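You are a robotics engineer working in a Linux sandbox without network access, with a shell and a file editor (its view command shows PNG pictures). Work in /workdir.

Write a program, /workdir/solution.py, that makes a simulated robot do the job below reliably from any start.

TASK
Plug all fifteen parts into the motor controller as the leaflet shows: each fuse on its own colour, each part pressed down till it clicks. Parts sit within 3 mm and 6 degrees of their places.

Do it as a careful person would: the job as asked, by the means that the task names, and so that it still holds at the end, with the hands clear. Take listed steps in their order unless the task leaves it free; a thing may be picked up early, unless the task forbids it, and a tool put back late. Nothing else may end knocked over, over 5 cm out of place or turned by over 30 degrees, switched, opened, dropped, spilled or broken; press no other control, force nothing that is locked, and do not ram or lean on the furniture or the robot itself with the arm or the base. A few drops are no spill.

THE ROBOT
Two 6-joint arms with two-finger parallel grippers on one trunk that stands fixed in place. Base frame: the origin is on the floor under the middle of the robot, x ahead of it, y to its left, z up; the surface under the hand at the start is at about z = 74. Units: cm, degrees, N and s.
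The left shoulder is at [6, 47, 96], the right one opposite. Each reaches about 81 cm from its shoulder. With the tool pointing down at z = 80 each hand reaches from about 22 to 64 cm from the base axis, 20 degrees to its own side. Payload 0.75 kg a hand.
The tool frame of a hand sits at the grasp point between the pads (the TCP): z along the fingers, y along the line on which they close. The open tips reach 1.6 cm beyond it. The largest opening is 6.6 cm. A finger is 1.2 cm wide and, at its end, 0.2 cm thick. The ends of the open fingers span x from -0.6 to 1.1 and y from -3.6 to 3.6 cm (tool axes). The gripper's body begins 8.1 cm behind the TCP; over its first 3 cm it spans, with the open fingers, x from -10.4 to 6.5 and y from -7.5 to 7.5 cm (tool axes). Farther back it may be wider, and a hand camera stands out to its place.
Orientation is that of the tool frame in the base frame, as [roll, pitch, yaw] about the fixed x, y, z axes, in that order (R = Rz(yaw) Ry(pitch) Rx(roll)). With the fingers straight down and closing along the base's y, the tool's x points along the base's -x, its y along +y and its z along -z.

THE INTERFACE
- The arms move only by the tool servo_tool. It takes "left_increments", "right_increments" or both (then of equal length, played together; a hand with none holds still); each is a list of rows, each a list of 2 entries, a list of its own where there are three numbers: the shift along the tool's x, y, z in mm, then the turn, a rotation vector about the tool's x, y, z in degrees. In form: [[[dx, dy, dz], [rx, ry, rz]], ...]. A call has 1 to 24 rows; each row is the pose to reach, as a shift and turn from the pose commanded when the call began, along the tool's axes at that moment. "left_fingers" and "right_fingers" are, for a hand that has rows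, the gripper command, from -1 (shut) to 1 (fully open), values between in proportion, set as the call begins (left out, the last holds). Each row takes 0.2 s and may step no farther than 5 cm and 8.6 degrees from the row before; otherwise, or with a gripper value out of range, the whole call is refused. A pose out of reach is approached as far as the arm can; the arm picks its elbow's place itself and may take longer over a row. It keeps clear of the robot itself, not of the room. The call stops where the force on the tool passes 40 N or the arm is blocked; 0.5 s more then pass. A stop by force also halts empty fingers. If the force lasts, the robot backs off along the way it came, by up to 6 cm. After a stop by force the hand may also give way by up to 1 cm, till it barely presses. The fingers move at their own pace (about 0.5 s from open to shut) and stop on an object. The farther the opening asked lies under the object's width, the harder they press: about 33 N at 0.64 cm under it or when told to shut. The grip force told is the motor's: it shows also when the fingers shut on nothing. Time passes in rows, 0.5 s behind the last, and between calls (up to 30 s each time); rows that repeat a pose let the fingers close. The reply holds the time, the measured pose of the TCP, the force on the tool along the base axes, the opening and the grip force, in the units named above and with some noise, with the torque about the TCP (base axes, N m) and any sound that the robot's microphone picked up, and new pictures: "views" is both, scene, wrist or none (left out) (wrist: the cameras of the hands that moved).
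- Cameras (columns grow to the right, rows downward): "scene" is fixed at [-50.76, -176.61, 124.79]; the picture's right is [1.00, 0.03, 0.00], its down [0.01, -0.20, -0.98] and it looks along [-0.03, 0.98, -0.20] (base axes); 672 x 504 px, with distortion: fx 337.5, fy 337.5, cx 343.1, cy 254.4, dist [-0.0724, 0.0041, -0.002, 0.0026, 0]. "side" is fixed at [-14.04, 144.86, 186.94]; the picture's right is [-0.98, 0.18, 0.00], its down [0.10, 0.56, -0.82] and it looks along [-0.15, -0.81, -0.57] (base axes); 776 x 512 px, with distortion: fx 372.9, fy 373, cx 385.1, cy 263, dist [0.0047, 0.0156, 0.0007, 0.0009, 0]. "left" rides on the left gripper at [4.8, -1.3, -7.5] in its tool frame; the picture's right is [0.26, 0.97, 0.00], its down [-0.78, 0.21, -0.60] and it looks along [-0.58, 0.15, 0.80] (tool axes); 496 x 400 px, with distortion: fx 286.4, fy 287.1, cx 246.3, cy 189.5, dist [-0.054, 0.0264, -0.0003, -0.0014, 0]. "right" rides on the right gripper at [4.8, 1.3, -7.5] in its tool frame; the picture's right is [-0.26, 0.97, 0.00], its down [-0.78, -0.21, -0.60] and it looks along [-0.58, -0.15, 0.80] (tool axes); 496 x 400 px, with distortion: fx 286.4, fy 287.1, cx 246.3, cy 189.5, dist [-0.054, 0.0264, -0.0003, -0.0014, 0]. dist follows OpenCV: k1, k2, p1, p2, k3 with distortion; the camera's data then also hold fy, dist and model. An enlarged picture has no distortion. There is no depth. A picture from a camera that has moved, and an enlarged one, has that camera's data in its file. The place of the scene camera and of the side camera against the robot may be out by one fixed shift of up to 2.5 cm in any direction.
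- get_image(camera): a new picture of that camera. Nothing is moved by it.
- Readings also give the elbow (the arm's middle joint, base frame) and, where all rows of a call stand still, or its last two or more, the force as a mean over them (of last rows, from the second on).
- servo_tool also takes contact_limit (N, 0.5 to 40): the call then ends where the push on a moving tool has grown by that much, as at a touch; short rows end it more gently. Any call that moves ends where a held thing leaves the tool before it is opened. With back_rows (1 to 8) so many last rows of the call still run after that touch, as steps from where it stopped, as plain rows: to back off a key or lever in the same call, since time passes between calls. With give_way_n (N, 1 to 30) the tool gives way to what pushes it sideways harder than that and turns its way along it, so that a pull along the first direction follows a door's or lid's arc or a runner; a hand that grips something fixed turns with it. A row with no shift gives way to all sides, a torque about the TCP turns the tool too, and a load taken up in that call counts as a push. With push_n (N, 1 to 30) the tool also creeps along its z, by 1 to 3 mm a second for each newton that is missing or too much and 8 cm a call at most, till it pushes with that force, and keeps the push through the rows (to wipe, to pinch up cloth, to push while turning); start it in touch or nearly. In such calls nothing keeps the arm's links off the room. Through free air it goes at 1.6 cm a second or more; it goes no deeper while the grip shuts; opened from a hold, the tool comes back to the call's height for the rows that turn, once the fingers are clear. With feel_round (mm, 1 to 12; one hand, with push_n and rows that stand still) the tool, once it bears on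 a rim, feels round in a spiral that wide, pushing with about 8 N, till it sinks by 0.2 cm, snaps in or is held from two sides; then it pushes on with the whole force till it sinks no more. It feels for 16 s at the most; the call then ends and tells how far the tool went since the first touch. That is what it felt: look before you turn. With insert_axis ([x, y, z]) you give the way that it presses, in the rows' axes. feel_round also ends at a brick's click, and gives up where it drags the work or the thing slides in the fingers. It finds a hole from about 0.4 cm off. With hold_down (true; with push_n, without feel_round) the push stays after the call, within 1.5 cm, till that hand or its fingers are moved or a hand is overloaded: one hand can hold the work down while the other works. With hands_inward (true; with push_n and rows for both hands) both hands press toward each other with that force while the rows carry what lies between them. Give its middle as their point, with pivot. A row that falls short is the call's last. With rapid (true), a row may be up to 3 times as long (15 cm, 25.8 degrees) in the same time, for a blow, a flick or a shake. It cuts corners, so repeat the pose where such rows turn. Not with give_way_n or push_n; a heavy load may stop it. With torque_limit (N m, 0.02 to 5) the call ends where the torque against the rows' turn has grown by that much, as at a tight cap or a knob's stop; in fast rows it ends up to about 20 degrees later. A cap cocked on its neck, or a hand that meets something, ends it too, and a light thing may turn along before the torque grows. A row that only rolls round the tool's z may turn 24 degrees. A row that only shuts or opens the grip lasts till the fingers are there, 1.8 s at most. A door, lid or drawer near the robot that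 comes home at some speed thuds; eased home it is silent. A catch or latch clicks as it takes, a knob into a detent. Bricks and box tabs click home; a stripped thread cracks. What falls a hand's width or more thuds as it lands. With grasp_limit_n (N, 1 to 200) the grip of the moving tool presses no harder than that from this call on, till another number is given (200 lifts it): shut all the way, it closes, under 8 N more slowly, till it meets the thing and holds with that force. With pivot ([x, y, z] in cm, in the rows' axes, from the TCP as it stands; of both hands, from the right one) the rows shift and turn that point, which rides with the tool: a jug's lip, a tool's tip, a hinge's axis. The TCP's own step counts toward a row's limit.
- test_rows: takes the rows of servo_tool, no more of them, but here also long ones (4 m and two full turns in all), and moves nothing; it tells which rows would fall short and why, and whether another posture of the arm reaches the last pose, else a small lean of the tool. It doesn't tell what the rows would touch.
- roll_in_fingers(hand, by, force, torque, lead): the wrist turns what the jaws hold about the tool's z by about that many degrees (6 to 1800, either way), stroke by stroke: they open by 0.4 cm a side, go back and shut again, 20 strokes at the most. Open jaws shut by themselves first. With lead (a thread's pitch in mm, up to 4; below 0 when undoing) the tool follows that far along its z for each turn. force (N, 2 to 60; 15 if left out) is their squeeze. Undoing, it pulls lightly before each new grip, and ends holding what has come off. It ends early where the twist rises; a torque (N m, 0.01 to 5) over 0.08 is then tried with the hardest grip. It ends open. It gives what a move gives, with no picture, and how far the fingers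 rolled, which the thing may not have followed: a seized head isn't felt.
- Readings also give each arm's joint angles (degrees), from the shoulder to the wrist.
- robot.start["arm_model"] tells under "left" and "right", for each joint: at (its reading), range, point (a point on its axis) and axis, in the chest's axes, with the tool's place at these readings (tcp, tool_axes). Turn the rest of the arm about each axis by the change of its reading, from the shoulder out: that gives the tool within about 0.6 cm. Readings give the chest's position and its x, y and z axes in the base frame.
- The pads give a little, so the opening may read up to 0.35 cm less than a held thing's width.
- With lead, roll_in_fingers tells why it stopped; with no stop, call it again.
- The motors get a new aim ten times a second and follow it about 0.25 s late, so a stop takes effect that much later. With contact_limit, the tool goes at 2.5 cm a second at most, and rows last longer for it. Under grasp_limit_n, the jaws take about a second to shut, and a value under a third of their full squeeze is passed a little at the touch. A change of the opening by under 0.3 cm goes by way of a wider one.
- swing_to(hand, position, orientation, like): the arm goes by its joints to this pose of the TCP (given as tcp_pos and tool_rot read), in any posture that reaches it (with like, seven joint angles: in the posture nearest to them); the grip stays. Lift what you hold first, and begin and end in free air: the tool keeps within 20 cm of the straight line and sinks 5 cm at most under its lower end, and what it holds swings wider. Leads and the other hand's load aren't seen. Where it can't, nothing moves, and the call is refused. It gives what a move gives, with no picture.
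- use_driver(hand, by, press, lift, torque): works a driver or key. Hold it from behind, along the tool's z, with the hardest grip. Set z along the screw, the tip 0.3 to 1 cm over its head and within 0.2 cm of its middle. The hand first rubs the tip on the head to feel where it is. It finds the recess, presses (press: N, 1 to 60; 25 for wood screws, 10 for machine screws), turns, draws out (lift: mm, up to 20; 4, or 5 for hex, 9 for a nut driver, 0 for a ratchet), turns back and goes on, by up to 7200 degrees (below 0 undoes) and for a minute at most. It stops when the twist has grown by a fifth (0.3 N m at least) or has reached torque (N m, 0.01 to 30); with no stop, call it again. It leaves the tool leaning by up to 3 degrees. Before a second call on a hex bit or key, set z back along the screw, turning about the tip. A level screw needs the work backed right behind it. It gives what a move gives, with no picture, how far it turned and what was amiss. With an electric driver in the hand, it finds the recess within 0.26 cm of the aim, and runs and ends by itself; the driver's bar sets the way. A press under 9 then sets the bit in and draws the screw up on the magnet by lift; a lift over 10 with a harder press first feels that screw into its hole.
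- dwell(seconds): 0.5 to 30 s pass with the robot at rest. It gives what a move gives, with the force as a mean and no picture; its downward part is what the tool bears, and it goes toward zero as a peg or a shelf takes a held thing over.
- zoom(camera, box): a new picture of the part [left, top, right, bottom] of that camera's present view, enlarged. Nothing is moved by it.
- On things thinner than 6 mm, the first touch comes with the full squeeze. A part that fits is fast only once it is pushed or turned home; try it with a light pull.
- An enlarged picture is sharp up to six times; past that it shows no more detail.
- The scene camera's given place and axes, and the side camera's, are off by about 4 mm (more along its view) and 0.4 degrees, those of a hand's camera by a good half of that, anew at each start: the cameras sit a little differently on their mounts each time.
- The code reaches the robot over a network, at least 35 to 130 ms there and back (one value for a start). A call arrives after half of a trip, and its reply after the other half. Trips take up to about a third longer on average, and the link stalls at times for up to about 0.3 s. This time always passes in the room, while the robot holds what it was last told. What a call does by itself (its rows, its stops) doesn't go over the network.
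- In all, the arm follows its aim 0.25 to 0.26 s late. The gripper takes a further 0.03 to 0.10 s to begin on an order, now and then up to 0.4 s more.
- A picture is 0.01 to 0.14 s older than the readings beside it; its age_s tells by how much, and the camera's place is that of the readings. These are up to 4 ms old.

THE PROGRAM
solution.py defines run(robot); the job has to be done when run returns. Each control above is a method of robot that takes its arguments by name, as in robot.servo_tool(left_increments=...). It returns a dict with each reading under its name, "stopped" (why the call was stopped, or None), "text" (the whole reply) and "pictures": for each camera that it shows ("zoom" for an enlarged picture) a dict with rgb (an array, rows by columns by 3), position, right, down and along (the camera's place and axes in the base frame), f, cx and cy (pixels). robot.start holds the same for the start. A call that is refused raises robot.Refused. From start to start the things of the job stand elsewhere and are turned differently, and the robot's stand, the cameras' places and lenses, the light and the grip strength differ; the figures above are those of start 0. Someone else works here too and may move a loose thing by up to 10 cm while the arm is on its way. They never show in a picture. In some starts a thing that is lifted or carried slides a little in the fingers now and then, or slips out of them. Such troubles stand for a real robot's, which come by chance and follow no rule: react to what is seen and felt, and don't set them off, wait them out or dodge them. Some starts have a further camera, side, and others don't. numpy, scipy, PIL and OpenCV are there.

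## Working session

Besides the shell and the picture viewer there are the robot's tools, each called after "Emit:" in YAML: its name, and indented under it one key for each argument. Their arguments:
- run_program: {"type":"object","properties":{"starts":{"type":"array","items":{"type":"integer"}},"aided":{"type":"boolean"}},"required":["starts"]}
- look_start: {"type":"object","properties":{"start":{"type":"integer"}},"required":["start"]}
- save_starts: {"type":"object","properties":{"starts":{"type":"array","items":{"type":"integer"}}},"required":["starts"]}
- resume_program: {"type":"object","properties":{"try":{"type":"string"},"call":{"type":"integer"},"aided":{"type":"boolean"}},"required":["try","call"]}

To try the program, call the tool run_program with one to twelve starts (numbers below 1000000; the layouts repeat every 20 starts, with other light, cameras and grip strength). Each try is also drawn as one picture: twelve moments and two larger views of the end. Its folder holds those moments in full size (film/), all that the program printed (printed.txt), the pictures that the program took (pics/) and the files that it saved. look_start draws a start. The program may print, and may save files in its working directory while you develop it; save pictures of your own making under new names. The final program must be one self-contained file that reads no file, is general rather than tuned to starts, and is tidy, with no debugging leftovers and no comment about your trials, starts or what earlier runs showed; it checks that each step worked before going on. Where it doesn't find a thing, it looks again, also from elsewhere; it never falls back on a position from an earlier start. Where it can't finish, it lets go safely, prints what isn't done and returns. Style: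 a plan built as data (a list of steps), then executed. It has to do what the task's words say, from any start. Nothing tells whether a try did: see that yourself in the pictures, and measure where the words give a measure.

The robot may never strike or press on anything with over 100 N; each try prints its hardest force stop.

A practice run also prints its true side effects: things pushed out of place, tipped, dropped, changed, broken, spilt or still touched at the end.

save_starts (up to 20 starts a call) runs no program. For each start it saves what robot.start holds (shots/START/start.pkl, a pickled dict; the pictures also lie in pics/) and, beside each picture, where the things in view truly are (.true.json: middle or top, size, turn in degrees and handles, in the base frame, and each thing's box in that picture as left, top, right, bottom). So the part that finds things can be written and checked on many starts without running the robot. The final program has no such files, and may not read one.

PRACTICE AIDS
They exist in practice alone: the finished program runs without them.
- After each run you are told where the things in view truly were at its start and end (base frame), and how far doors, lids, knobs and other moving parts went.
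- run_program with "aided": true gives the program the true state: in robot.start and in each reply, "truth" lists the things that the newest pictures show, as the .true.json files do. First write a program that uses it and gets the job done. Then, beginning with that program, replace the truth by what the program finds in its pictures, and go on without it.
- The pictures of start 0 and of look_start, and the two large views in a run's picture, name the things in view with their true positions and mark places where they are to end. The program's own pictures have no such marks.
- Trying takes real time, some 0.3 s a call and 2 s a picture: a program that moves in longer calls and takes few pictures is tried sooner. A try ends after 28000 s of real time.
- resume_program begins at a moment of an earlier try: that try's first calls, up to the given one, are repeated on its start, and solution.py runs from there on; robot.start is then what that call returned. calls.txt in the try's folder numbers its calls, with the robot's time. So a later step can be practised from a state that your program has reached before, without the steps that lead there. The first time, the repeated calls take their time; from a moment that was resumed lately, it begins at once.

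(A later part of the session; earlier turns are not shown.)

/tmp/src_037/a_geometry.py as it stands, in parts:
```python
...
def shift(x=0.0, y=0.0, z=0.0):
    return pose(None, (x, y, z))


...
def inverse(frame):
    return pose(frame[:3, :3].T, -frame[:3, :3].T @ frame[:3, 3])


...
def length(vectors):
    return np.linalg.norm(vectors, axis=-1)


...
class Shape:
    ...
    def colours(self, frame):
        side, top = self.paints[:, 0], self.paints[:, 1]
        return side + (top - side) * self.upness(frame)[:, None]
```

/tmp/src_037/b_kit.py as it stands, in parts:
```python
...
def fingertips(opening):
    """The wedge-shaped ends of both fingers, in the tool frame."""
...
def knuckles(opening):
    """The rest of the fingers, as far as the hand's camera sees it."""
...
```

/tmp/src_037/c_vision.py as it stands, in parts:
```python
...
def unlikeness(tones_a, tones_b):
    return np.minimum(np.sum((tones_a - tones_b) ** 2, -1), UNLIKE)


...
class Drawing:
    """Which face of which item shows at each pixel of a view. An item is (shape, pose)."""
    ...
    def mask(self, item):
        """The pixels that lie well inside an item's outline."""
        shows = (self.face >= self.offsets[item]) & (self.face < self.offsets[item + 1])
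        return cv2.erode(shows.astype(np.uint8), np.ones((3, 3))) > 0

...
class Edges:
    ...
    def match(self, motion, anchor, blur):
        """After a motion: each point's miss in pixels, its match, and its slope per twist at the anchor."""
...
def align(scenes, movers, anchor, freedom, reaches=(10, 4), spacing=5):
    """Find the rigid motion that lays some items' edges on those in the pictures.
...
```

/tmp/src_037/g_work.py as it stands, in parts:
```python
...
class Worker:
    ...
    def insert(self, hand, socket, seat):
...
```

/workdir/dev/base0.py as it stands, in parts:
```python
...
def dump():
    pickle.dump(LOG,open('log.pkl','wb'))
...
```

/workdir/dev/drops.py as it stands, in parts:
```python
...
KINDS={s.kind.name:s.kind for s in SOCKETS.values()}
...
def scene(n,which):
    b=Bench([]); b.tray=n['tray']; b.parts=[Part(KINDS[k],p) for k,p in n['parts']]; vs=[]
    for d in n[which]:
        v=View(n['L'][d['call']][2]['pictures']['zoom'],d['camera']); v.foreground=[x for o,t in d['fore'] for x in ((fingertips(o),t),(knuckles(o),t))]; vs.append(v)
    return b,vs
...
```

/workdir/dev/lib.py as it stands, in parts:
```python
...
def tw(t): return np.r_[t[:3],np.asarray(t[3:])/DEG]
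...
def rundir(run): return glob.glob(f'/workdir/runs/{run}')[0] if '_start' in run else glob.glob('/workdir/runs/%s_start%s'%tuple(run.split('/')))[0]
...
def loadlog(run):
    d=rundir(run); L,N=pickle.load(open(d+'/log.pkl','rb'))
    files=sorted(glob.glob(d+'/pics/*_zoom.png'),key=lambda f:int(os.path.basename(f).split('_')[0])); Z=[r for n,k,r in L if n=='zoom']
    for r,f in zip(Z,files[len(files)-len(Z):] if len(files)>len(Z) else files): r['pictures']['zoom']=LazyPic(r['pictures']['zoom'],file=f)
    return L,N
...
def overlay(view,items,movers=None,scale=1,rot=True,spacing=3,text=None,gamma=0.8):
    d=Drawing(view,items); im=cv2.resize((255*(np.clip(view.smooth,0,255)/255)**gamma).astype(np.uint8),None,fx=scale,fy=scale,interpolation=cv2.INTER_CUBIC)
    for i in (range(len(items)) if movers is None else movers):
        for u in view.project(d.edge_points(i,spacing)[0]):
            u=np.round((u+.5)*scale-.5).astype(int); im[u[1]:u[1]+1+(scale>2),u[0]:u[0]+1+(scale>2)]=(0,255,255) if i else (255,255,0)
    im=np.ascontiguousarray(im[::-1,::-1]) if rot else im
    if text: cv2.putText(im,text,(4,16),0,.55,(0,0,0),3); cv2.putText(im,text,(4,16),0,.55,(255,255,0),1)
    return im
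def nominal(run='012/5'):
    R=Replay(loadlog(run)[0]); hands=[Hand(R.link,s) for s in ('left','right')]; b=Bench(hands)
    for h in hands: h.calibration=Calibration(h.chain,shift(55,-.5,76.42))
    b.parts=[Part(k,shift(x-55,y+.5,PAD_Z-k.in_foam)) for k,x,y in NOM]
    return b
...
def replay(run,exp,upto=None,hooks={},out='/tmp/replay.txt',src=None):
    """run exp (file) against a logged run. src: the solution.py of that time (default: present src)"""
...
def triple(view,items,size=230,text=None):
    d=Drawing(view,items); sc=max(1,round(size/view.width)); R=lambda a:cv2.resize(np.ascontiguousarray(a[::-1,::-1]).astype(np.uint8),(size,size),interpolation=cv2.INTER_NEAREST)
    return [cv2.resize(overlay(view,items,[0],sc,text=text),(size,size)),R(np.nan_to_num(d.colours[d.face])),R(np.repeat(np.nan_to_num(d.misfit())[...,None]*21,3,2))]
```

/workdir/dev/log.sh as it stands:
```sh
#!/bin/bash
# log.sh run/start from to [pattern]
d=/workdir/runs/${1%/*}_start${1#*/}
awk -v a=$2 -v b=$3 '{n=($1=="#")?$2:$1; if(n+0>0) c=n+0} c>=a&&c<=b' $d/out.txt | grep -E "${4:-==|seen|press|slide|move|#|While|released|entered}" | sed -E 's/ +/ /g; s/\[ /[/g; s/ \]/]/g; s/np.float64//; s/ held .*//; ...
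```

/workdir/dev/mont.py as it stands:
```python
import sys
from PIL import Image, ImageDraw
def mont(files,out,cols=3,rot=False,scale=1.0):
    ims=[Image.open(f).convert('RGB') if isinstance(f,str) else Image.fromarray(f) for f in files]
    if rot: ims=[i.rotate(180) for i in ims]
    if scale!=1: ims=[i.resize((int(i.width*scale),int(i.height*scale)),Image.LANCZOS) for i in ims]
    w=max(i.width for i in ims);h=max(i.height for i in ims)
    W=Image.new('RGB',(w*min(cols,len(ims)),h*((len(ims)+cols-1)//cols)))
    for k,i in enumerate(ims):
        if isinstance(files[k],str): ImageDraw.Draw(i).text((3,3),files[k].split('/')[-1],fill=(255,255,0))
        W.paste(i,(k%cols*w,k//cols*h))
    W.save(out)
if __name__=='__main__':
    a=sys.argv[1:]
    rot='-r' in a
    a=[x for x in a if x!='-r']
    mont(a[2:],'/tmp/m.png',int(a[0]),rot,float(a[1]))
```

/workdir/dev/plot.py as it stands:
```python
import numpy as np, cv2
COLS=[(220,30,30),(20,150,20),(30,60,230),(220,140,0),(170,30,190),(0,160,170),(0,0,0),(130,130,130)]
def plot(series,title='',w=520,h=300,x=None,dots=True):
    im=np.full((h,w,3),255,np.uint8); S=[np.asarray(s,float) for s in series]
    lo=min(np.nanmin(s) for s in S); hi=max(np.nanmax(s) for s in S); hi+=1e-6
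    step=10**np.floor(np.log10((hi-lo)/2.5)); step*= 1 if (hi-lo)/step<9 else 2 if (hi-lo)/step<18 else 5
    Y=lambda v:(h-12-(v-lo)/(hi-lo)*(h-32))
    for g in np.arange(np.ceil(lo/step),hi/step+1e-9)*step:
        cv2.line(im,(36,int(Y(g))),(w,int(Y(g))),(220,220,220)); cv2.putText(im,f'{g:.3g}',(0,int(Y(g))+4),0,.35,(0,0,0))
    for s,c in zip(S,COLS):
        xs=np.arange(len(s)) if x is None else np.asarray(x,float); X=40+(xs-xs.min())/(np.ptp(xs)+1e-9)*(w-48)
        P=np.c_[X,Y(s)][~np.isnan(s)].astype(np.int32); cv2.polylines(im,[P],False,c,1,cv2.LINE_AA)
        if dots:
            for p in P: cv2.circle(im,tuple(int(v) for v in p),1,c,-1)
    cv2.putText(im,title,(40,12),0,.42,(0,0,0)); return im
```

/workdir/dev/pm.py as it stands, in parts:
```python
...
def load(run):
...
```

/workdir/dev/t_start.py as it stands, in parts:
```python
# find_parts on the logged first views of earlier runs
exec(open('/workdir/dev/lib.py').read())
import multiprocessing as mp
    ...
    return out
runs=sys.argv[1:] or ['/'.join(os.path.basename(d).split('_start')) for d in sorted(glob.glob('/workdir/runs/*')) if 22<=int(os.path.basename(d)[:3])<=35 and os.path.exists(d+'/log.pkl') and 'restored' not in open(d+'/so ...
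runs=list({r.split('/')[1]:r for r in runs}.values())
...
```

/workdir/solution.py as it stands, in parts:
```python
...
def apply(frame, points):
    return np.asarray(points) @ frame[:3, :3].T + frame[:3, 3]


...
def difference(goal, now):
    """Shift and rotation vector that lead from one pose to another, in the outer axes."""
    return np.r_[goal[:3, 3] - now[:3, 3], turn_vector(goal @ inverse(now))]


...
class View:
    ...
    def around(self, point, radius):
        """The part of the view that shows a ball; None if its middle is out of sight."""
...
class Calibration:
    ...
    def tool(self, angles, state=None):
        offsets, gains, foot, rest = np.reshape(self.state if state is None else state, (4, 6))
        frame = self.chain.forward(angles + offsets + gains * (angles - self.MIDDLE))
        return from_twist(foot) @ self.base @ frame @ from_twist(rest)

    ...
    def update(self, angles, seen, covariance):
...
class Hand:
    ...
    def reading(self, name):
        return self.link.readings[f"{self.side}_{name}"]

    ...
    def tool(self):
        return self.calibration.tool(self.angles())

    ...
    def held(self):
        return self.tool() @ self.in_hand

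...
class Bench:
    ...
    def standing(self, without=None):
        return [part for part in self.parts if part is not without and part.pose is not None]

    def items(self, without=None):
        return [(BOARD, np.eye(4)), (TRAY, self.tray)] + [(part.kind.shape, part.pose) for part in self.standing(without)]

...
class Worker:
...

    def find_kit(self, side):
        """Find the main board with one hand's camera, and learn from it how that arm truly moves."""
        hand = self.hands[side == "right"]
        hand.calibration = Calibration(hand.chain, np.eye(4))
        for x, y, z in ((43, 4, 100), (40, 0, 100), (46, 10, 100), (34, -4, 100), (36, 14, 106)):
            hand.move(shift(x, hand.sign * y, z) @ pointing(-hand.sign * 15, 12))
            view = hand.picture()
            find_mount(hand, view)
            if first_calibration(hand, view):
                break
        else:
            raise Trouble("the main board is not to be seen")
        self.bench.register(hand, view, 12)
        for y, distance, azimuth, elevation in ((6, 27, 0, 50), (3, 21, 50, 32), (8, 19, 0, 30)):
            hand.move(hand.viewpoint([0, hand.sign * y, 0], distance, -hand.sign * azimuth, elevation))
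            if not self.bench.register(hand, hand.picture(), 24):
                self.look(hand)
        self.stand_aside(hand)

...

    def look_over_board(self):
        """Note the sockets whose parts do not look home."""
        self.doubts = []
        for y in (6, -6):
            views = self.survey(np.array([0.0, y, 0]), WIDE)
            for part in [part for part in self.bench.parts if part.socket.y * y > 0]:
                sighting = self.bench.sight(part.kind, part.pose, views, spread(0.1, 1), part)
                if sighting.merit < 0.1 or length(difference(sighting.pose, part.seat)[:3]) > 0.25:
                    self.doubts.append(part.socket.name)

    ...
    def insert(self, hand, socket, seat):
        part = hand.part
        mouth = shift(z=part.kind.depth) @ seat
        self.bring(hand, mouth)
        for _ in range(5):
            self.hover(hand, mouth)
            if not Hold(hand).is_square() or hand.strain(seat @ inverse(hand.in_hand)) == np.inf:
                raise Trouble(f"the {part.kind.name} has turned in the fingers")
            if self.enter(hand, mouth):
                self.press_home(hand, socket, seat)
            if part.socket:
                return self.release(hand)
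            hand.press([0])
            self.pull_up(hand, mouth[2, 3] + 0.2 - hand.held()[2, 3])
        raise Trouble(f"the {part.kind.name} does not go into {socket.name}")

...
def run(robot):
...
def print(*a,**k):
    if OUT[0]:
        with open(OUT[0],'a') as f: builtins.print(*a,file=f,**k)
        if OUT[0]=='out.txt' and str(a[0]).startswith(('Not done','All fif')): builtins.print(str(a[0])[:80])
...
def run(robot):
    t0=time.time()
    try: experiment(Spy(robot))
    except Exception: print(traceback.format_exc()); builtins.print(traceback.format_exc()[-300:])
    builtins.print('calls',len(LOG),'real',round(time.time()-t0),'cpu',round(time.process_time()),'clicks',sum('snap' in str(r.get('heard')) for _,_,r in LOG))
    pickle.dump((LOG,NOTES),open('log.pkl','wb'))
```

View /tmp/m.png

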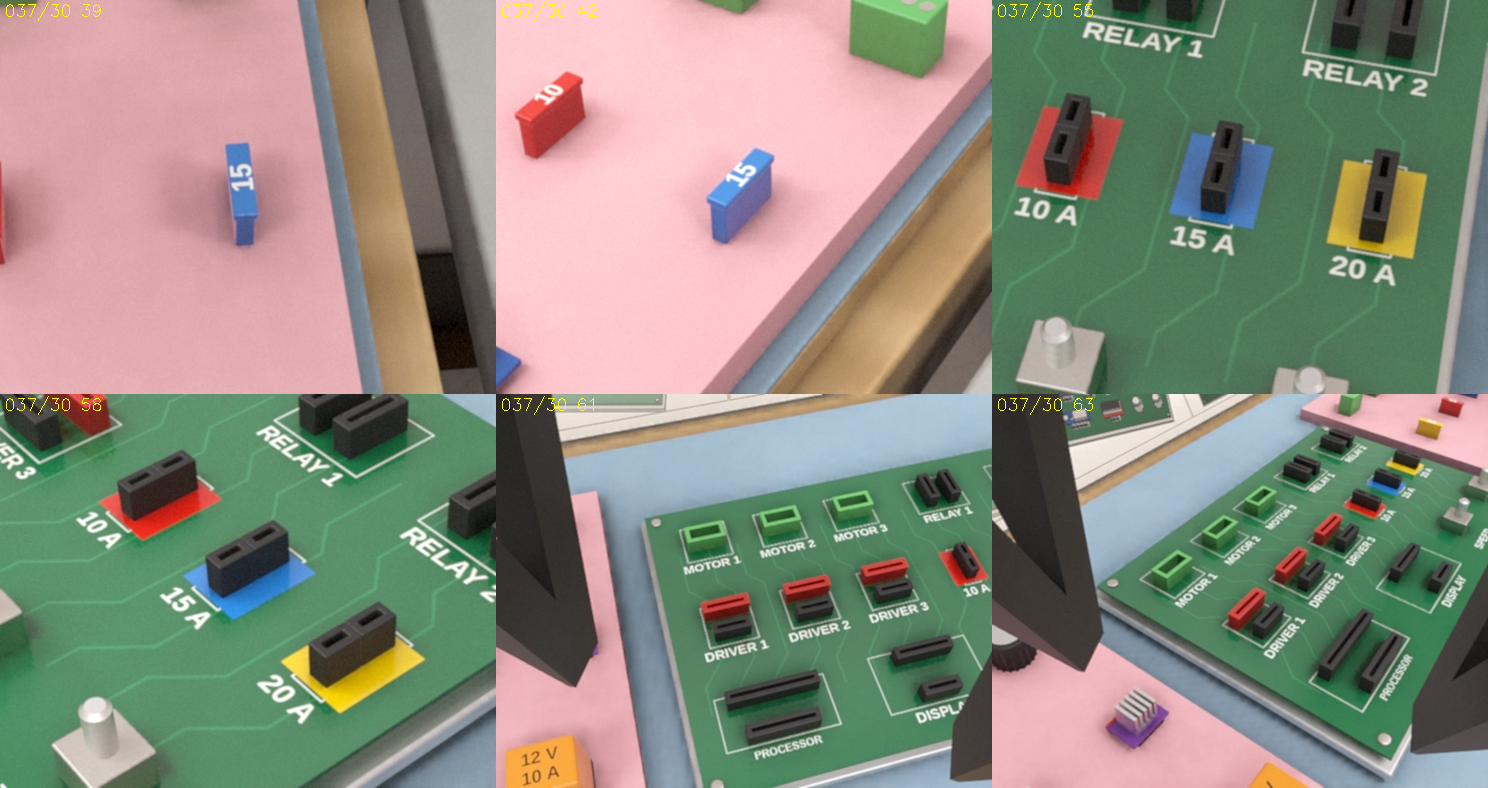

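```bash
cd /workdir; cat > dev/margins.py <<'E'
# replay runs with their own source; record every sight/register with its caller, and keep the inputs of some
exec(open('/workdir/dev/lib.py').read())
import multiprocessing as mp, inspect as I
def one(run):
    out=[]
    def who(): return [f for f in (x.f_code.co_name for x in frames()) if f in('grip','inspect','locate','look_over_board','find','release','review','survey','watch','find_kit')]
    def frames():
        f=sys._getframe()
        while f: yield f; f=f.f_back
    def sight(G,r,b,s,kind,guess,views,*a,**k): out.append(('sight',run,G['N'](),who(),kind.name,r.edges,r.misfit,G['LAST']['fit'].points))
    def reg(G,r,b,s,h,v,*a,**k): f=G['LAST']['fit']; out.append(('reg',run,G['N'](),who(),h.side+('*' if h.part else ''),f.score,f.points,tw(difference(h.tool(),b)),s.landmark is G['BOARD']))
    replay(run,None,hooks=dict(sight=sight,register=reg),out='/tmp/replay_%s.txt'%run[-2:],src=rundir(run)+'/solution.py')
    pickle.dump(out,open('/tmp/margins_%s.pkl'%run.replace('/','_'),'wb'))
with mp.Pool(2) as p: p.map(one,sys.argv[1:],1)
E
cat > dev/margins2.py <<'E'
import pickle,glob,sys,numpy as np
from collections import defaultdict
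D=[x for f in sorted(glob.glob('/tmp/margins_%s*.pkl'%sys.argv[1])) for x in pickle.load(open(f,'rb'))]
G=defaultdict(dict); n=defaultdict(int)
for x in D:
    if x[0]=='sight' and x[3][0]!='find':
        k=x[3][0]
        if k=='grip': k+='2' if n[x[1]]==x[2]-2 else '1'; n[x[1]]=x[2]
        v=x[5] if k=='inspect' else x[5]-x[6]/12; key=x[1][-2:]+':%d'%x[2]+(x[4]+str(v) if k.startswith('look') else '')
        G[k,x[4]][key]=max(G[k,x[4]].get(key,-9),v)
for k in sorted({k for k,_ in G}):
    print(k,' | '.join('%s %.2f/%.2f@%s'%(kind[:4],np.median(list(g.values())),min(g.values()),min(g,key=g.get)[:6]) for (kk,kind),g in sorted(G.items()) if kk==k))
R=[x for x in D if x[0]=='reg' and x[6]>=60]
print('reg pct',np.percentile([x[5] for x in R],[.5,1,2,5,10,50]).round(2))
print('; '.join('%s:%d %s %s %.2f %d'%(x[1][-2:],x[2],x[3][0][:4],x[4],x[5],x[6]) for x in sorted(R,key=lambda x:x[5])[:16]))
E
export OMP_NUM_THREADS=1; time python3 dev/margins.py 037/{29,30,31,32,33,34,35,36}; python3 dev/margins2.py 037
```

```text
grip1 blue 0.58/0.38@30:630 | disp 0.66/0.57@34:743 | driv 0.62/0.55@32:395 | knob 0.70/0.53@30:830 | proc 0.49/0.28@30:743 | red  0.48/0.40@31:479 | rela 0.64/-0.84@32:329 | term 0.83/0.75@30:260 | yell 0.39/0.16@35:614
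grip2 blue 0.33/0.13@30:632 | disp 0.60/0.47@34:745 | driv 0.56/0.35@31:446 | knob 0.66/0.53@31:712 | proc 0.42/0.20@31:632 | red  0.19/-0.01@30:591 | rela 0.60/0.32@30:438 | term 0.76/0.42@30:262 | yell 0.00/-0.15@30:675
inspect blue 0.66/0.59@30:643 | disp 0.61/0.51@30:807 | driv 0.61/0.48@35:476 | knob 0.61/0.46@31:728 | proc 0.57/0.48@29:672 | red  0.67/0.59@34:521 | rela 0.70/0.52@30:316 | term 0.66/0.49@30:251 | yell 0.60/0.46@34:614
locate blue 0.66/0.57@31:561 | disp 0.62/0.55@30:827 | driv 0.48/0.43@30:586 | knob 0.56/0.41@30:862 | proc 0.42/0.34@30:790 | red  0.55/0.38@31:516 | rela 0.46/0.27@30:473 | term 0.64/0.56@31:204 | yell 0.41/0.11@30:713
look_over_board blue 0.66/0.49@29:797 | disp 0.59/0.52@31:795 | driv 0.39/0.29@31:795 | knob 0.71/0.64@30:912 | proc 0.51/0.44@31:795 | red  0.69/0.45@29:797 | rela 0.46/0.37@30:912 | term 0.74/0.68@31:795 | yell 0.18/0.11@31:800
reg pct [0.53 0.56 0.61 0.64 0.67 0.76]
31:771 insp left 0.29 196; 31:771 insp left 0.33 184; 32:232 insp left* 0.42 133; 32:232 insp left* 0.44 136; 30:896 insp left 0.44 150; 32:813 rele left 0.48 130; 29:786 rele left 0.48 140; 31:760 insp left 0.49 227; 35:803 insp left 0.49 143; 29:301 insp left* 0.51 151; 36:803 insp left 0.52 136; 31:735 insp left* 0.52 279; 30:896 insp left 0.52 103; 29:767 insp left 0.52 214; 30:313 insp left* 0.52 178; 36:318 insp left* 0.53 251
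real	7m25.848s
user	13m57.510s
sys	0m8.784s
```

```bash
cd /workdir; cat > dev/cache.py <<'E'
# replay runs with their own source; keep the inputs of every sight and register for offline work
exec(open('/workdir/dev/lib.py').read())
import multiprocessing as mp
def one(run):
    out=[]; pre={}
    def who():
        f=sys._getframe(); o=[]
        while f: o.append(f.f_code.co_name); f=f.f_back
        return [f for f in o if f in('grip','inspect','locate','look_over_board','find','release','review','survey','watch','find_kit','press_home','enter','hover')]
    def pic(G,v,b,h,*a,**k): v.call=G['N']()
    def V(v): return dict(call=v.call,camera=v.camera,fore=v.fore)
    def sight(G,r,b,s,kind,guess,views,freedom,without=None,axes=None,reaches=(10,4)):
        out.append(dict(what='sight',run=run,call=G['N'](),who=who(),kind=kind.name,guess=guess,views=[V(v) for v in views],freedom=freedom,axes=axes,reaches=reaches,tray=s.tray,parts=[(p.kind.name,p.pose) for p in s.standing(without)],pose=r.pose,edges=r.edges,misfit=r.misfit,seat=without and without.seat))
    def predict(G,r,b,c,a): pre.update(freedom=r,tool=c.tool(a))
    def reg(G,r,b,s,h,v,reach=50):
        if not pre: G['wrap'](G['Calibration'],'predict')
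        f=G['LAST']['fit']; v.fore=[(e.reading('opening'),e.tool()) for e in s.hands]
        if not hasattr(v,'call'): v.call=max(i for i,(n,k,_) in enumerate(G['LOG']) if n=='zoom' and k['camera']==h.side)
        out.append(dict(pre,what='reg',run=run,call=G['N'](),who=who(),side=h.side,views=[V(v)],mount=h.mount,tray=s.tray,board=s.landmark is G['BOARD'],parts=[(p.kind.name,p.pose) for p in s.standing()]+[(e.part.kind.name,e.held()) for e in s.hands if e.part],score=f.score,points=f.points,after=h.tool(),reach=reach)); pre['x']=1
    replay(run,None,hooks=dict(sight=sight,register=reg,predict=predict),out='/tmp/replay_%s.txt'%run[-2:],src=rundir(run)+'/solution.py')
    pickle.dump(out,open('/tmp/cache_%s.pkl'%run.replace('/','_'),'wb'))
with mp.Pool(2) as p: p.map(one,sys.argv[1:],1)
E
cat > dev/cached.py <<'E'
exec(open('/workdir/dev/drops.py').read())
import multiprocessing as mp
from collections import defaultdict
LOGS={}
def cached(pat='037'):
    D=[x for f in sorted(glob.glob('/tmp/cache_%s*.pkl'%pat)) for x in pickle.load(open(f,'rb'))]
    for x in D:
        if x['run'] not in LOGS: LOGS[x['run']]=loadlog(x['run'])[0]
        x['L']=LOGS[x['run']]; x['name']=x['run'][-2:]+':%d'%x['call']; x['K']=KINDS.get(x.get('kind'))
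    return D
def best_sights(D):
    B={}
    for x in D:
        if x['what']=='sight' and x['who'][0]!='find':
            k=x['name'],x['kind'],tuple((x['guess'][:2,3]/3).round()) if x['who'][0].startswith('look') else 0
            if k not in B or x['edges']-x['misfit']/12>B[k]['edges']-B[k]['misfit']/12: B[k]=x
    return list(B.values())
def resight(x):
    b,vs=scene(x,'views'); return b.sight(x['K'],x['guess'],vs,x['freedom'],None,x['axes'],x['reaches'])
def show(x,p=None,size=200):
    b,vs=scene(x,'views'); p=x['pose'] if p is None else p; ims=[]
    for v in vs:
        c=v.around(apply(p,x['K'].middle),x['K'].radius+.5)
        if c: ims+=triple(c,[(x['K'].shape,p)]+b.items()+c.foreground,size,x['name'])
    return ims
E
export OMP_NUM_THREADS=1; time python3 dev/cache.py 037/{29,30,31,32,33,34,35,36}
```

```text
real	8m41.406s
user	16m32.092s
sys	0m10.842s
```

```bash
cd /workdir; cat > /tmp/t5.py <<'E'
exec(open('/workdir/dev/cached.py').read())
B=best_sights(cached()); ims=[]
rel=[x['name'] for x in B if x['kind']=='yellow fuse' and x['run']=='037/33' and x['who'][0]=='locate']; print(rel)
for x in B:
    if x['kind']=='yellow fuse' and x['name'] in ['35:614','30:675','30:713','31:800',rel[0],rel[3]]: ims+=show(x); print(x['name'],x['edges'],x['misfit'])
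mont(ims,'/tmp/m.png',6)
E
python3 /tmp/t5.py
```

```text
['33:617', '33:639', '33:659', '33:679', '33:703', '33:723', '33:743', '33:759']
30:675 0.43497324345987987 6.9919376
30:713 0.5219734493354029 4.984734
31:800 0.6550352680067799 6.5606437
33:617 0.6693705129370545 2.586061
33:679 0.6784473055646488 2.3152606
35:614 0.43656824425845603 3.2885795
```

View /tmp/m.png

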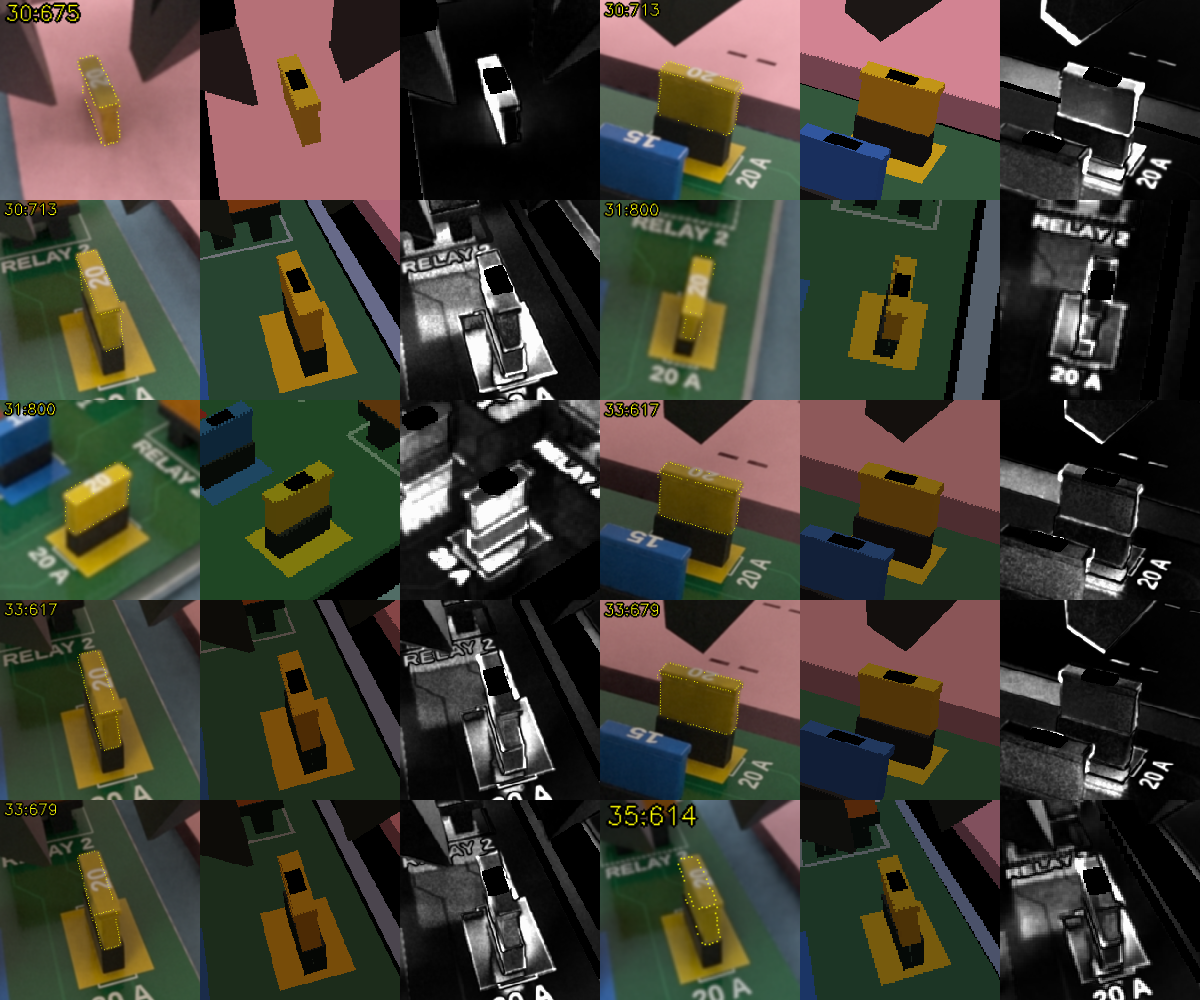

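```bash
cd /workdir; cat > dev/truetilt.py <<'E'
import sys,glob,pickle,re,numpy as np
for d in sorted(glob.glob('/workdir/runs/%s_start*'%sys.argv[1])):
    L=pickle.load(open(d+'/log.pkl','rb'))[0]; o=[]
    S={"MOTOR 1":(5.6,9.2),"MOTOR 2":(5.6,5),"MOTOR 3":(5.6,.8),"RELAY 1":(5.6,-4.4),"RELAY 2":(5.6,-9.6),"DRIVER 1":(.2,9.2),"DRIVER 2":(.2,5),"DRIVER 3":(.2,.8),"10 A":(.4,-3.6),"15 A":(.4,-7),"20 A":(.4,-10.4),"PROCESSOR":(-5,8.2),"DISPLAY":(-5,.8),"SPEED":(-5,-5),"TORQUE":(-5,-9.8)}
    for l in open(d+'/out.txt'):
        m=re.match(r'(\d+) == (.*) t .* -> (\w+)',l)
        if m: name,to=m[2],m[3]
        if ' released ' in l and to=='seat':
            v=[float(x) for x in re.findall(r'-?\d+\.?\d*',l.split('released')[1])]; c=int(l.split()[0])
            T=[t for _,_,r in L[c-1:c+1] for t in r.get('truth') or []]
            t=min(T,key=lambda t:np.linalg.norm(np.subtract(t['centre'][:2],[55,-.5])-S[name]))
            o.append('%s %.1f/%d'%(name[:3]+name[-1],np.hypot(v[3],v[4]),t['tilt']))
    print(d[-2:],' '.join(o))
E
python3 dev/truetilt.py 036
cat > /tmp/t6.py <<'E'
exec(open('/workdir/dev/cached.py').read())
B=[x for x in best_sights(cached()) if x['who'][0]!='inspect']
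def variant(a,b,c,l):
    def t(rgb):
        rgb=np.asarray(rgb,np.float32); m=rgb.mean(-1,keepdims=True); logs=np.log(rgb+a+b*(m+a)); br=logs.mean(-1,keepdims=True)
        return (logs-br)*(1+b)/c+br/l
    return t
VAR=[(20,0,.13,.55),(20,.3,.13,.55),(20,1,.13,.55),(20,1,.13,.7),(20,5,.13,.55)]
def one(i):
    x=B[i]; b,vs=scene(x,'views'); K=x['K']; out=[]
    for p in (x['pose'],shift(2.2,2.2)@x['pose']):
        cs=[c for c in (v.around(apply(p,K.middle),K.radius+1) for v in vs) if c]; ds=[Drawing(c,[(K.shape,p)]+b.items()+c.foreground) for c in cs]
        if not ds: out.append([np.nan]*len(VAR)); continue
        seen=np.concatenate([d.view.smooth[d.mask(0)] for d in ds]); drawn=np.concatenate([cv2.GaussianBlur(d.colours[d.face],(5,5),1.4)[d.mask(0)] for d in ds])
        out.append([np.nanmean(unlikeness(variant(*v)(seen),variant(*v)(drawn))) if len(seen)>50 else np.nan for v in VAR])
    return out
with mp.Pool(2) as p: R=np.array(p.map(one,range(len(B))))
for k in KINDS:
    r=R[[x['kind']==k for x in B]]
    print(k[:8].ljust(8),' | '.join('%.1f %.1f  f %4.1f %4.1f'%(np.nanmedian(r[:,0,j]),np.nanpercentile(r[:,0,j],98),np.nanpercentile(r[:,1,j],10),np.nanmedian(r[:,1,j])) for j in range(len(VAR))))
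E
OMP_NUM_THREADS=1 python3 /tmp/t6.py
```

```text
25 MOT3 0.7/0 REL2 0.6/1 DRI2 2.3/2 20 A 0.9/2 DISY 0.7/1
26 MOT1 0.7/0 REL2 0.7/1 DRI1 3.2/0 SPED 0.6/0
27 REL1 1.0/1 DRI1 0.8/2 20 A 5.1/1 20 A 1.4/1 PROR 1.5/1 TORE 1.4/0
28 REL1 0.4/0 PROR 11.0/10 PROR 2.5/2 TORE 1.3/0
terminal 0.6 1.0  f  6.4  9.5 | 0.6 0.9  f  6.4  9.5 | 0.6 0.9  f  6.4  9.5 | 0.5 0.9  f  6.0  9.3 | 0.6 0.9  f  6.5  9.6
relay    2.4 4.3  f  8.0  9.5 | 2.0 3.3  f  7.8  9.3 | 1.7 2.8  f  7.7  9.2 | 1.5 2.5  f  7.5  9.1 | 1.5 2.5  f  7.7  9.1
driver   1.2 2.6  f  7.4  8.8 | 1.2 2.4  f  7.4  8.8 | 1.2 2.3  f  7.4  8.8 | 1.0 2.0  f  6.2  8.3 | 1.2 2.3  f  7.5  8.7
red fuse 2.1 5.0  f 10.6 11.7 | 2.0 4.9  f 10.6 11.7 | 2.0 5.0  f 10.6 11.7 | 1.9 4.7  f 10.5 11.7 | 2.1 5.4  f 10.6 11.8
blue fus 2.0 4.6  f  9.9 11.5 | 1.9 4.6  f  9.9 11.5 | 1.9 4.5  f 10.0 11.5 | 1.7 4.4  f  9.9 11.5 | 1.8 4.5  f 10.0 11.5
yellow f 3.8 7.0  f 10.3 11.0 | 2.9 6.0  f 10.3 11.0 | 2.4 5.1  f 10.3 11.0 | 2.1 5.0  f 10.2 11.0 | 2.1 4.4  f 10.3 11.0
processo 1.7 2.5  f  6.5  7.3 | 1.7 2.4  f  6.5  7.3 | 1.7 2.3  f  6.5  7.4 | 1.4 2.1  f  5.9  6.9 | 1.6 2.3  f  6.6  7.4
display  1.2 3.0  f  8.0  8.7 | 1.2 3.0  f  8.0  8.7 | 1.2 3.0  f  8.0  8.7 | 1.0 2.3  f  7.3  8.0 | 1.2 3.1  f  8.1  8.8
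knob     0.9 2.2  f  8.7  9.6 | 0.9 2.2  f  8.7  9.6 | 0.9 2.2  f  8.7  9.7 | 0.7 1.9  f  7.2  8.5 | 0.9 2.2  f  8.7  9.8
```

```bash
cd /workdir; python3 - <<'E'
import sys; sys.path.insert(0,'/workdir/dev'); from ed import Ed
with Ed('c') as e:
    e.rep('''    """Colours, scaled so that light and shade count for little."""
    logs = np.log(np.asarray(rgb, np.float32) + 20)
    brightness = logs.mean(-1, keepdims=True)
    return (logs - brightness) / 0.13 + brightness / 0.55
''','''    """Colours, scaled so that light, shade and gloss count for little."""
    rgb = np.asarray(rgb, np.float32) + 20
    logs = np.log(rgb + rgb.mean(-1, keepdims=True))
    brightness = logs.mean(-1, keepdims=True)
    return (logs - brightness) / 0.065 + brightness / 0.55
''')
E
cat >> dev/cached.py <<'E'
def rereg(x):
    b,(v,)=scene(x,'views'); v.camera=x['tool']@x['mount']; own=x['side']=='right'; fore=list(x['views'][0]['fore']); fore[own]=(fore[own][0],x['tool'])
    items=b.items()+[i for o,t in fore for i in ((fingertips(o),t),(knuckles(o),t))]
    f=align([(v,items)],[0] if x['board'] else [1],x['tool'],x['freedom'],(x['reach'],12,4)); v.camera=inverse(f.motion)@v.camera
    return f,v,items
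E
cat > dev/t_sights.py <<'E'
exec(open('/workdir/dev/cached.py').read())
D=cached(); B=best_sights(D); B=[x for i,x in enumerate(B) if x['who'][0]!='inspect' or i%3==0 or x['edges']<.52]
def one(i): s=resight(B[i]); return s.pose,s.edges,s.misfit
with mp.Pool(2) as p: R=p.map(one,range(len(B)))
G=defaultdict(list)
for x,(p,e,m) in zip(B,R):
    k=x['who'][0]; G[k,x['kind']].append((e if k=='inspect' else e-m/12,x['name'],length(difference(p,x['pose'])[:3])))
for k in sorted({k for k,_ in G}):
    print(k,' | '.join('%s %.2f/%.2f@%s'%(kind[:4],np.median([a[0] for a in g]),*min(g)[:2]) for (kk,kind),g in sorted(G.items()) if kk==k),'moved',np.percentile([a[2]*10 for (kk,_),g in G.items() if kk==k for a in g],[50,95,99]))
E
OMP_NUM_THREADS=1 python3 dev/t_sights.py
cat > /tmp/t7.py <<'E'
exec(open('/workdir/dev/cached.py').read())
D=cached(); ims=[]; seen=set()
for x in sorted([x for x in D if x['what']=='reg' and x['points']>=60],key=lambda x:x['score']):
    if x['name'] in seen or x['reach']>50: continue
    seen.add(x['name']); f,v,items=rereg(x); ims.append(overlay(v,items,[0],text='%s %.2f %.2f'%(x['name'],x['score'],f.score)))
    if len(ims)==6: break
mont(ims,'/tmp/m.png',3)
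E
python3 /tmp/t7.py
```

```text
grip blue 0.41/0.15@30:632 | disp 0.61/0.46@34:745 | driv 0.58/0.34@31:446 | knob 0.67/0.54@31:712 | proc 0.45/0.20@31:632 | red  0.35/-0.03@30:591 | rela 0.68/-0.85@32:329 | term 0.81/0.42@30:262 | yell 0.28/-0.01@30:675 moved [0.03 0.35 0.66]
inspect blue 0.67/0.61@35:556 | disp 0.60/0.51@30:807 | driv 0.61/0.47@35:476 | knob 0.60/0.45@31:728 | proc 0.55/0.49@33:777 | red  0.67/0.60@34:521 | rela 0.71/0.52@30:316 | term 0.65/0.46@30:251 | yell 0.61/0.43@31:592 moved [0.03 0.17 0.47]
locate blue 0.69/0.56@31:561 | disp 0.62/0.55@30:827 | driv 0.47/0.43@30:586 | knob 0.56/0.42@30:862 | proc 0.42/0.35@31:627 | red  0.57/0.40@31:516 | rela 0.55/0.40@30:473 | term 0.65/0.57@31:204 | yell 0.45/0.22@30:713 moved [0.03 0.78 1.12]
look_over_board blue 0.71/0.59@29:797 | disp 0.58/0.52@31:795 | driv 0.40/0.31@31:795 | knob 0.71/0.65@30:912 | proc 0.51/0.45@31:795 | red  0.69/0.46@29:797 | rela 0.65/0.62@33:949 | term 0.75/0.69@30:907 | yell 0.40/0.27@29:797 moved [0.06 0.49 1.34]
```

View /tmp/m.png

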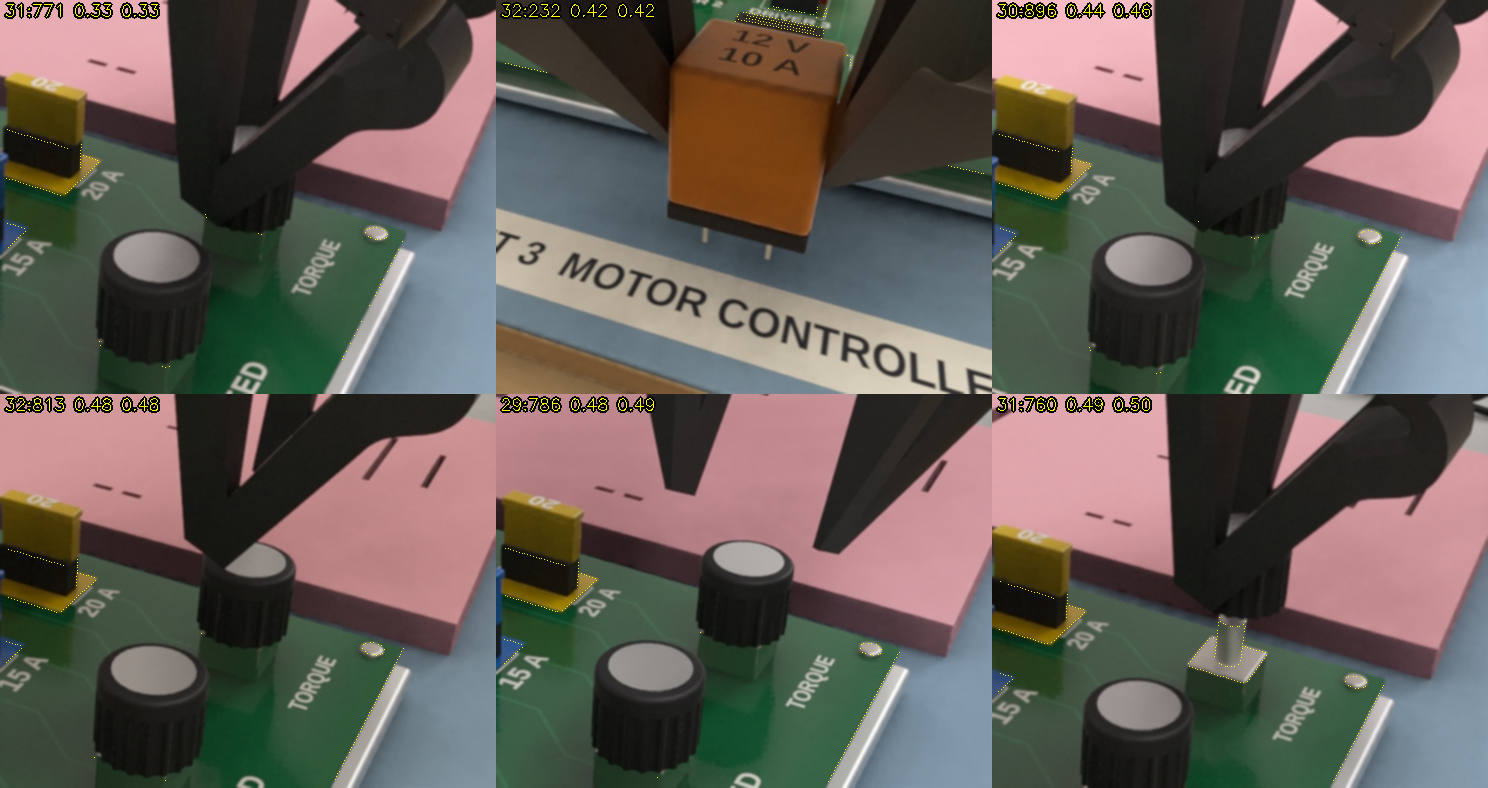

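```bash
cd /workdir; cat > /tmp/t8.py <<'E'
exec(open('/workdir/dev/cached.py').read())
D=cached(); G=defaultdict(list); last={}
for x in D:
    if x['what']=='reg' and 'tool' in x:
        k=x['who'][0]
        if k=='grip': k+='2' if last.get(x['run'])==x['call']-2 else '1'; last[x['run']]=x['call']
        d=tw(difference(x['after'],x['tool'])); G[k,x['board']].append((length(d[:3]),abs(d[2]),length(d[3:]),x['name']))
for k,g in sorted(G.items()):
    a=np.array([e[:3] for e in g]); print(k,len(g),'shift',np.percentile(a[:,0],[50,95,100]),'z',np.percentile(a[:,1],[50,95,100]),'turn',np.percentile(a[:,2],[50,95,100]),[e[3] for e in sorted(g)[-3:]])
E
python3 /tmp/t8.py; dev/log.sh 037/31 416 428 | cut -c1-170
```

```text
('find_kit', False) 56 shift [0.13 0.29 0.45] z [0.04 0.19 0.28] turn [0.33 0.65 0.74] ['32:8', '34:19', '31:19']
('grip1', False) 121 shift [0.09 0.25 0.57] z [0.03 0.14 0.21] turn [0.3  0.85 1.09] ['31:167', '30:630', '30:260']
('grip1', True) 56 shift [0.06 0.16 0.18] z [0.02 0.09 0.15] turn [0.23 0.65 0.92] ['35:59', '32:59', '31:60']
('grip2', False) 121 shift [0.06 0.22 0.74] z [0.04 0.16 0.28] turn [0.19 0.99 1.19] ['36:529', '35:177', '30:262']
('grip2', True) 55 shift [0.05 0.12 0.13] z [0.02 0.07 0.12] turn [0.21 0.37 0.45] ['34:329', '30:438', '31:62']
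('inspect', True) 1870 shift [0.03 0.14 0.45] z [0.01 0.08 0.36] turn [0.1  0.37 1.1 ] ['31:735', '34:807', '30:144']
('release', True) 348 shift [0.05 0.12 0.34] z [0.02 0.07 0.3 ] turn [0.15 0.4  0.97] ['33:576', '36:371', '30:409']
('survey', False) 62 shift [0.17 0.63 1.18] z [0.08 0.23 1.17] turn [0.31 1.29 1.51] ['30:39', '30:80', '30:42']
('survey', True) 82 shift [0.12 0.24 0.45] z [0.05 0.18 0.27] turn [0.27 0.53 0.79] ['30:67', '30:57', '30:88']
('watch', True) 177 shift [0.1  0.2  0.28] z [0.05 0.12 0.17] turn [0.2  0.43 0.72] ['31:112', '31:45', '30:311']
416 released [0.5 -0.2 1. -0.1 -3.6 -1.1]
416 == DRIVER 3 t 492 l 0 50 [1. 17.] -> seat [0. 0. 0.] c8
417 move r [-11.79 -25.95 9.95] miss [0.21 0.05 -0.05 0.03 -0.17 -0.11] F [11.3, 5.6, -4.5] op 6.57 0.0
418 move l [0.78 16.6 4.96] miss [0.37 -0.24 0.44 -0.66 -0.6 -0.12] F [0.5, -0.4, 4.5] op 2.77 0.1
420 move l [0.49 16.98 2.69] miss [0. 0.1 -0.13 0.06 0.18 -0.01] F [-2.5, 3.0, 3.9] op 2.77 0.0
422 move l [0.45 16.85 1.91] miss [-0.03 -0.09 -0.08 -0.05 0.19 -0.13] F [-0.4, -1.9, 3.8] op 2.77 0.0
423 press l 1.5 {'opening': 0, 'grasp_limit_n': 4} went [0.07 0.11 -0.06 0.1 0.02 -0.05] F [-3.4, 2.0, 1.2] op 1.75 5.6
424 press l 1.5 {'opening': 0, 'grasp_limit_n': 200} went [0.02 0.03 0.02 -0.02 -0.01 0.04] F [-2.5, 2.1, 1.9] op 1.58 24.7
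While trying to plug a driver into DRIVER 3: the fingers did not take the driver
425 press l -2 {'opening': 2.58} went [0.02 -0.12 0.1 0.06 -0.12 -0.2] F [-0.6, 0.1, -0.8] op 2.57 0.0
426 move l [0.62 16.92 6.67] miss [0.07 0.05 -0.05 0.2 -0.12 0.09] F [10.1, -8.0, -8.6] op 2.57 0.1
428 press r -2 {'opening': 7.57} went [0.03 -0. 0.01 0.05 -0.06 -0.12] F [0.5, 1.3, -1.9] op 6.57 0.0
```

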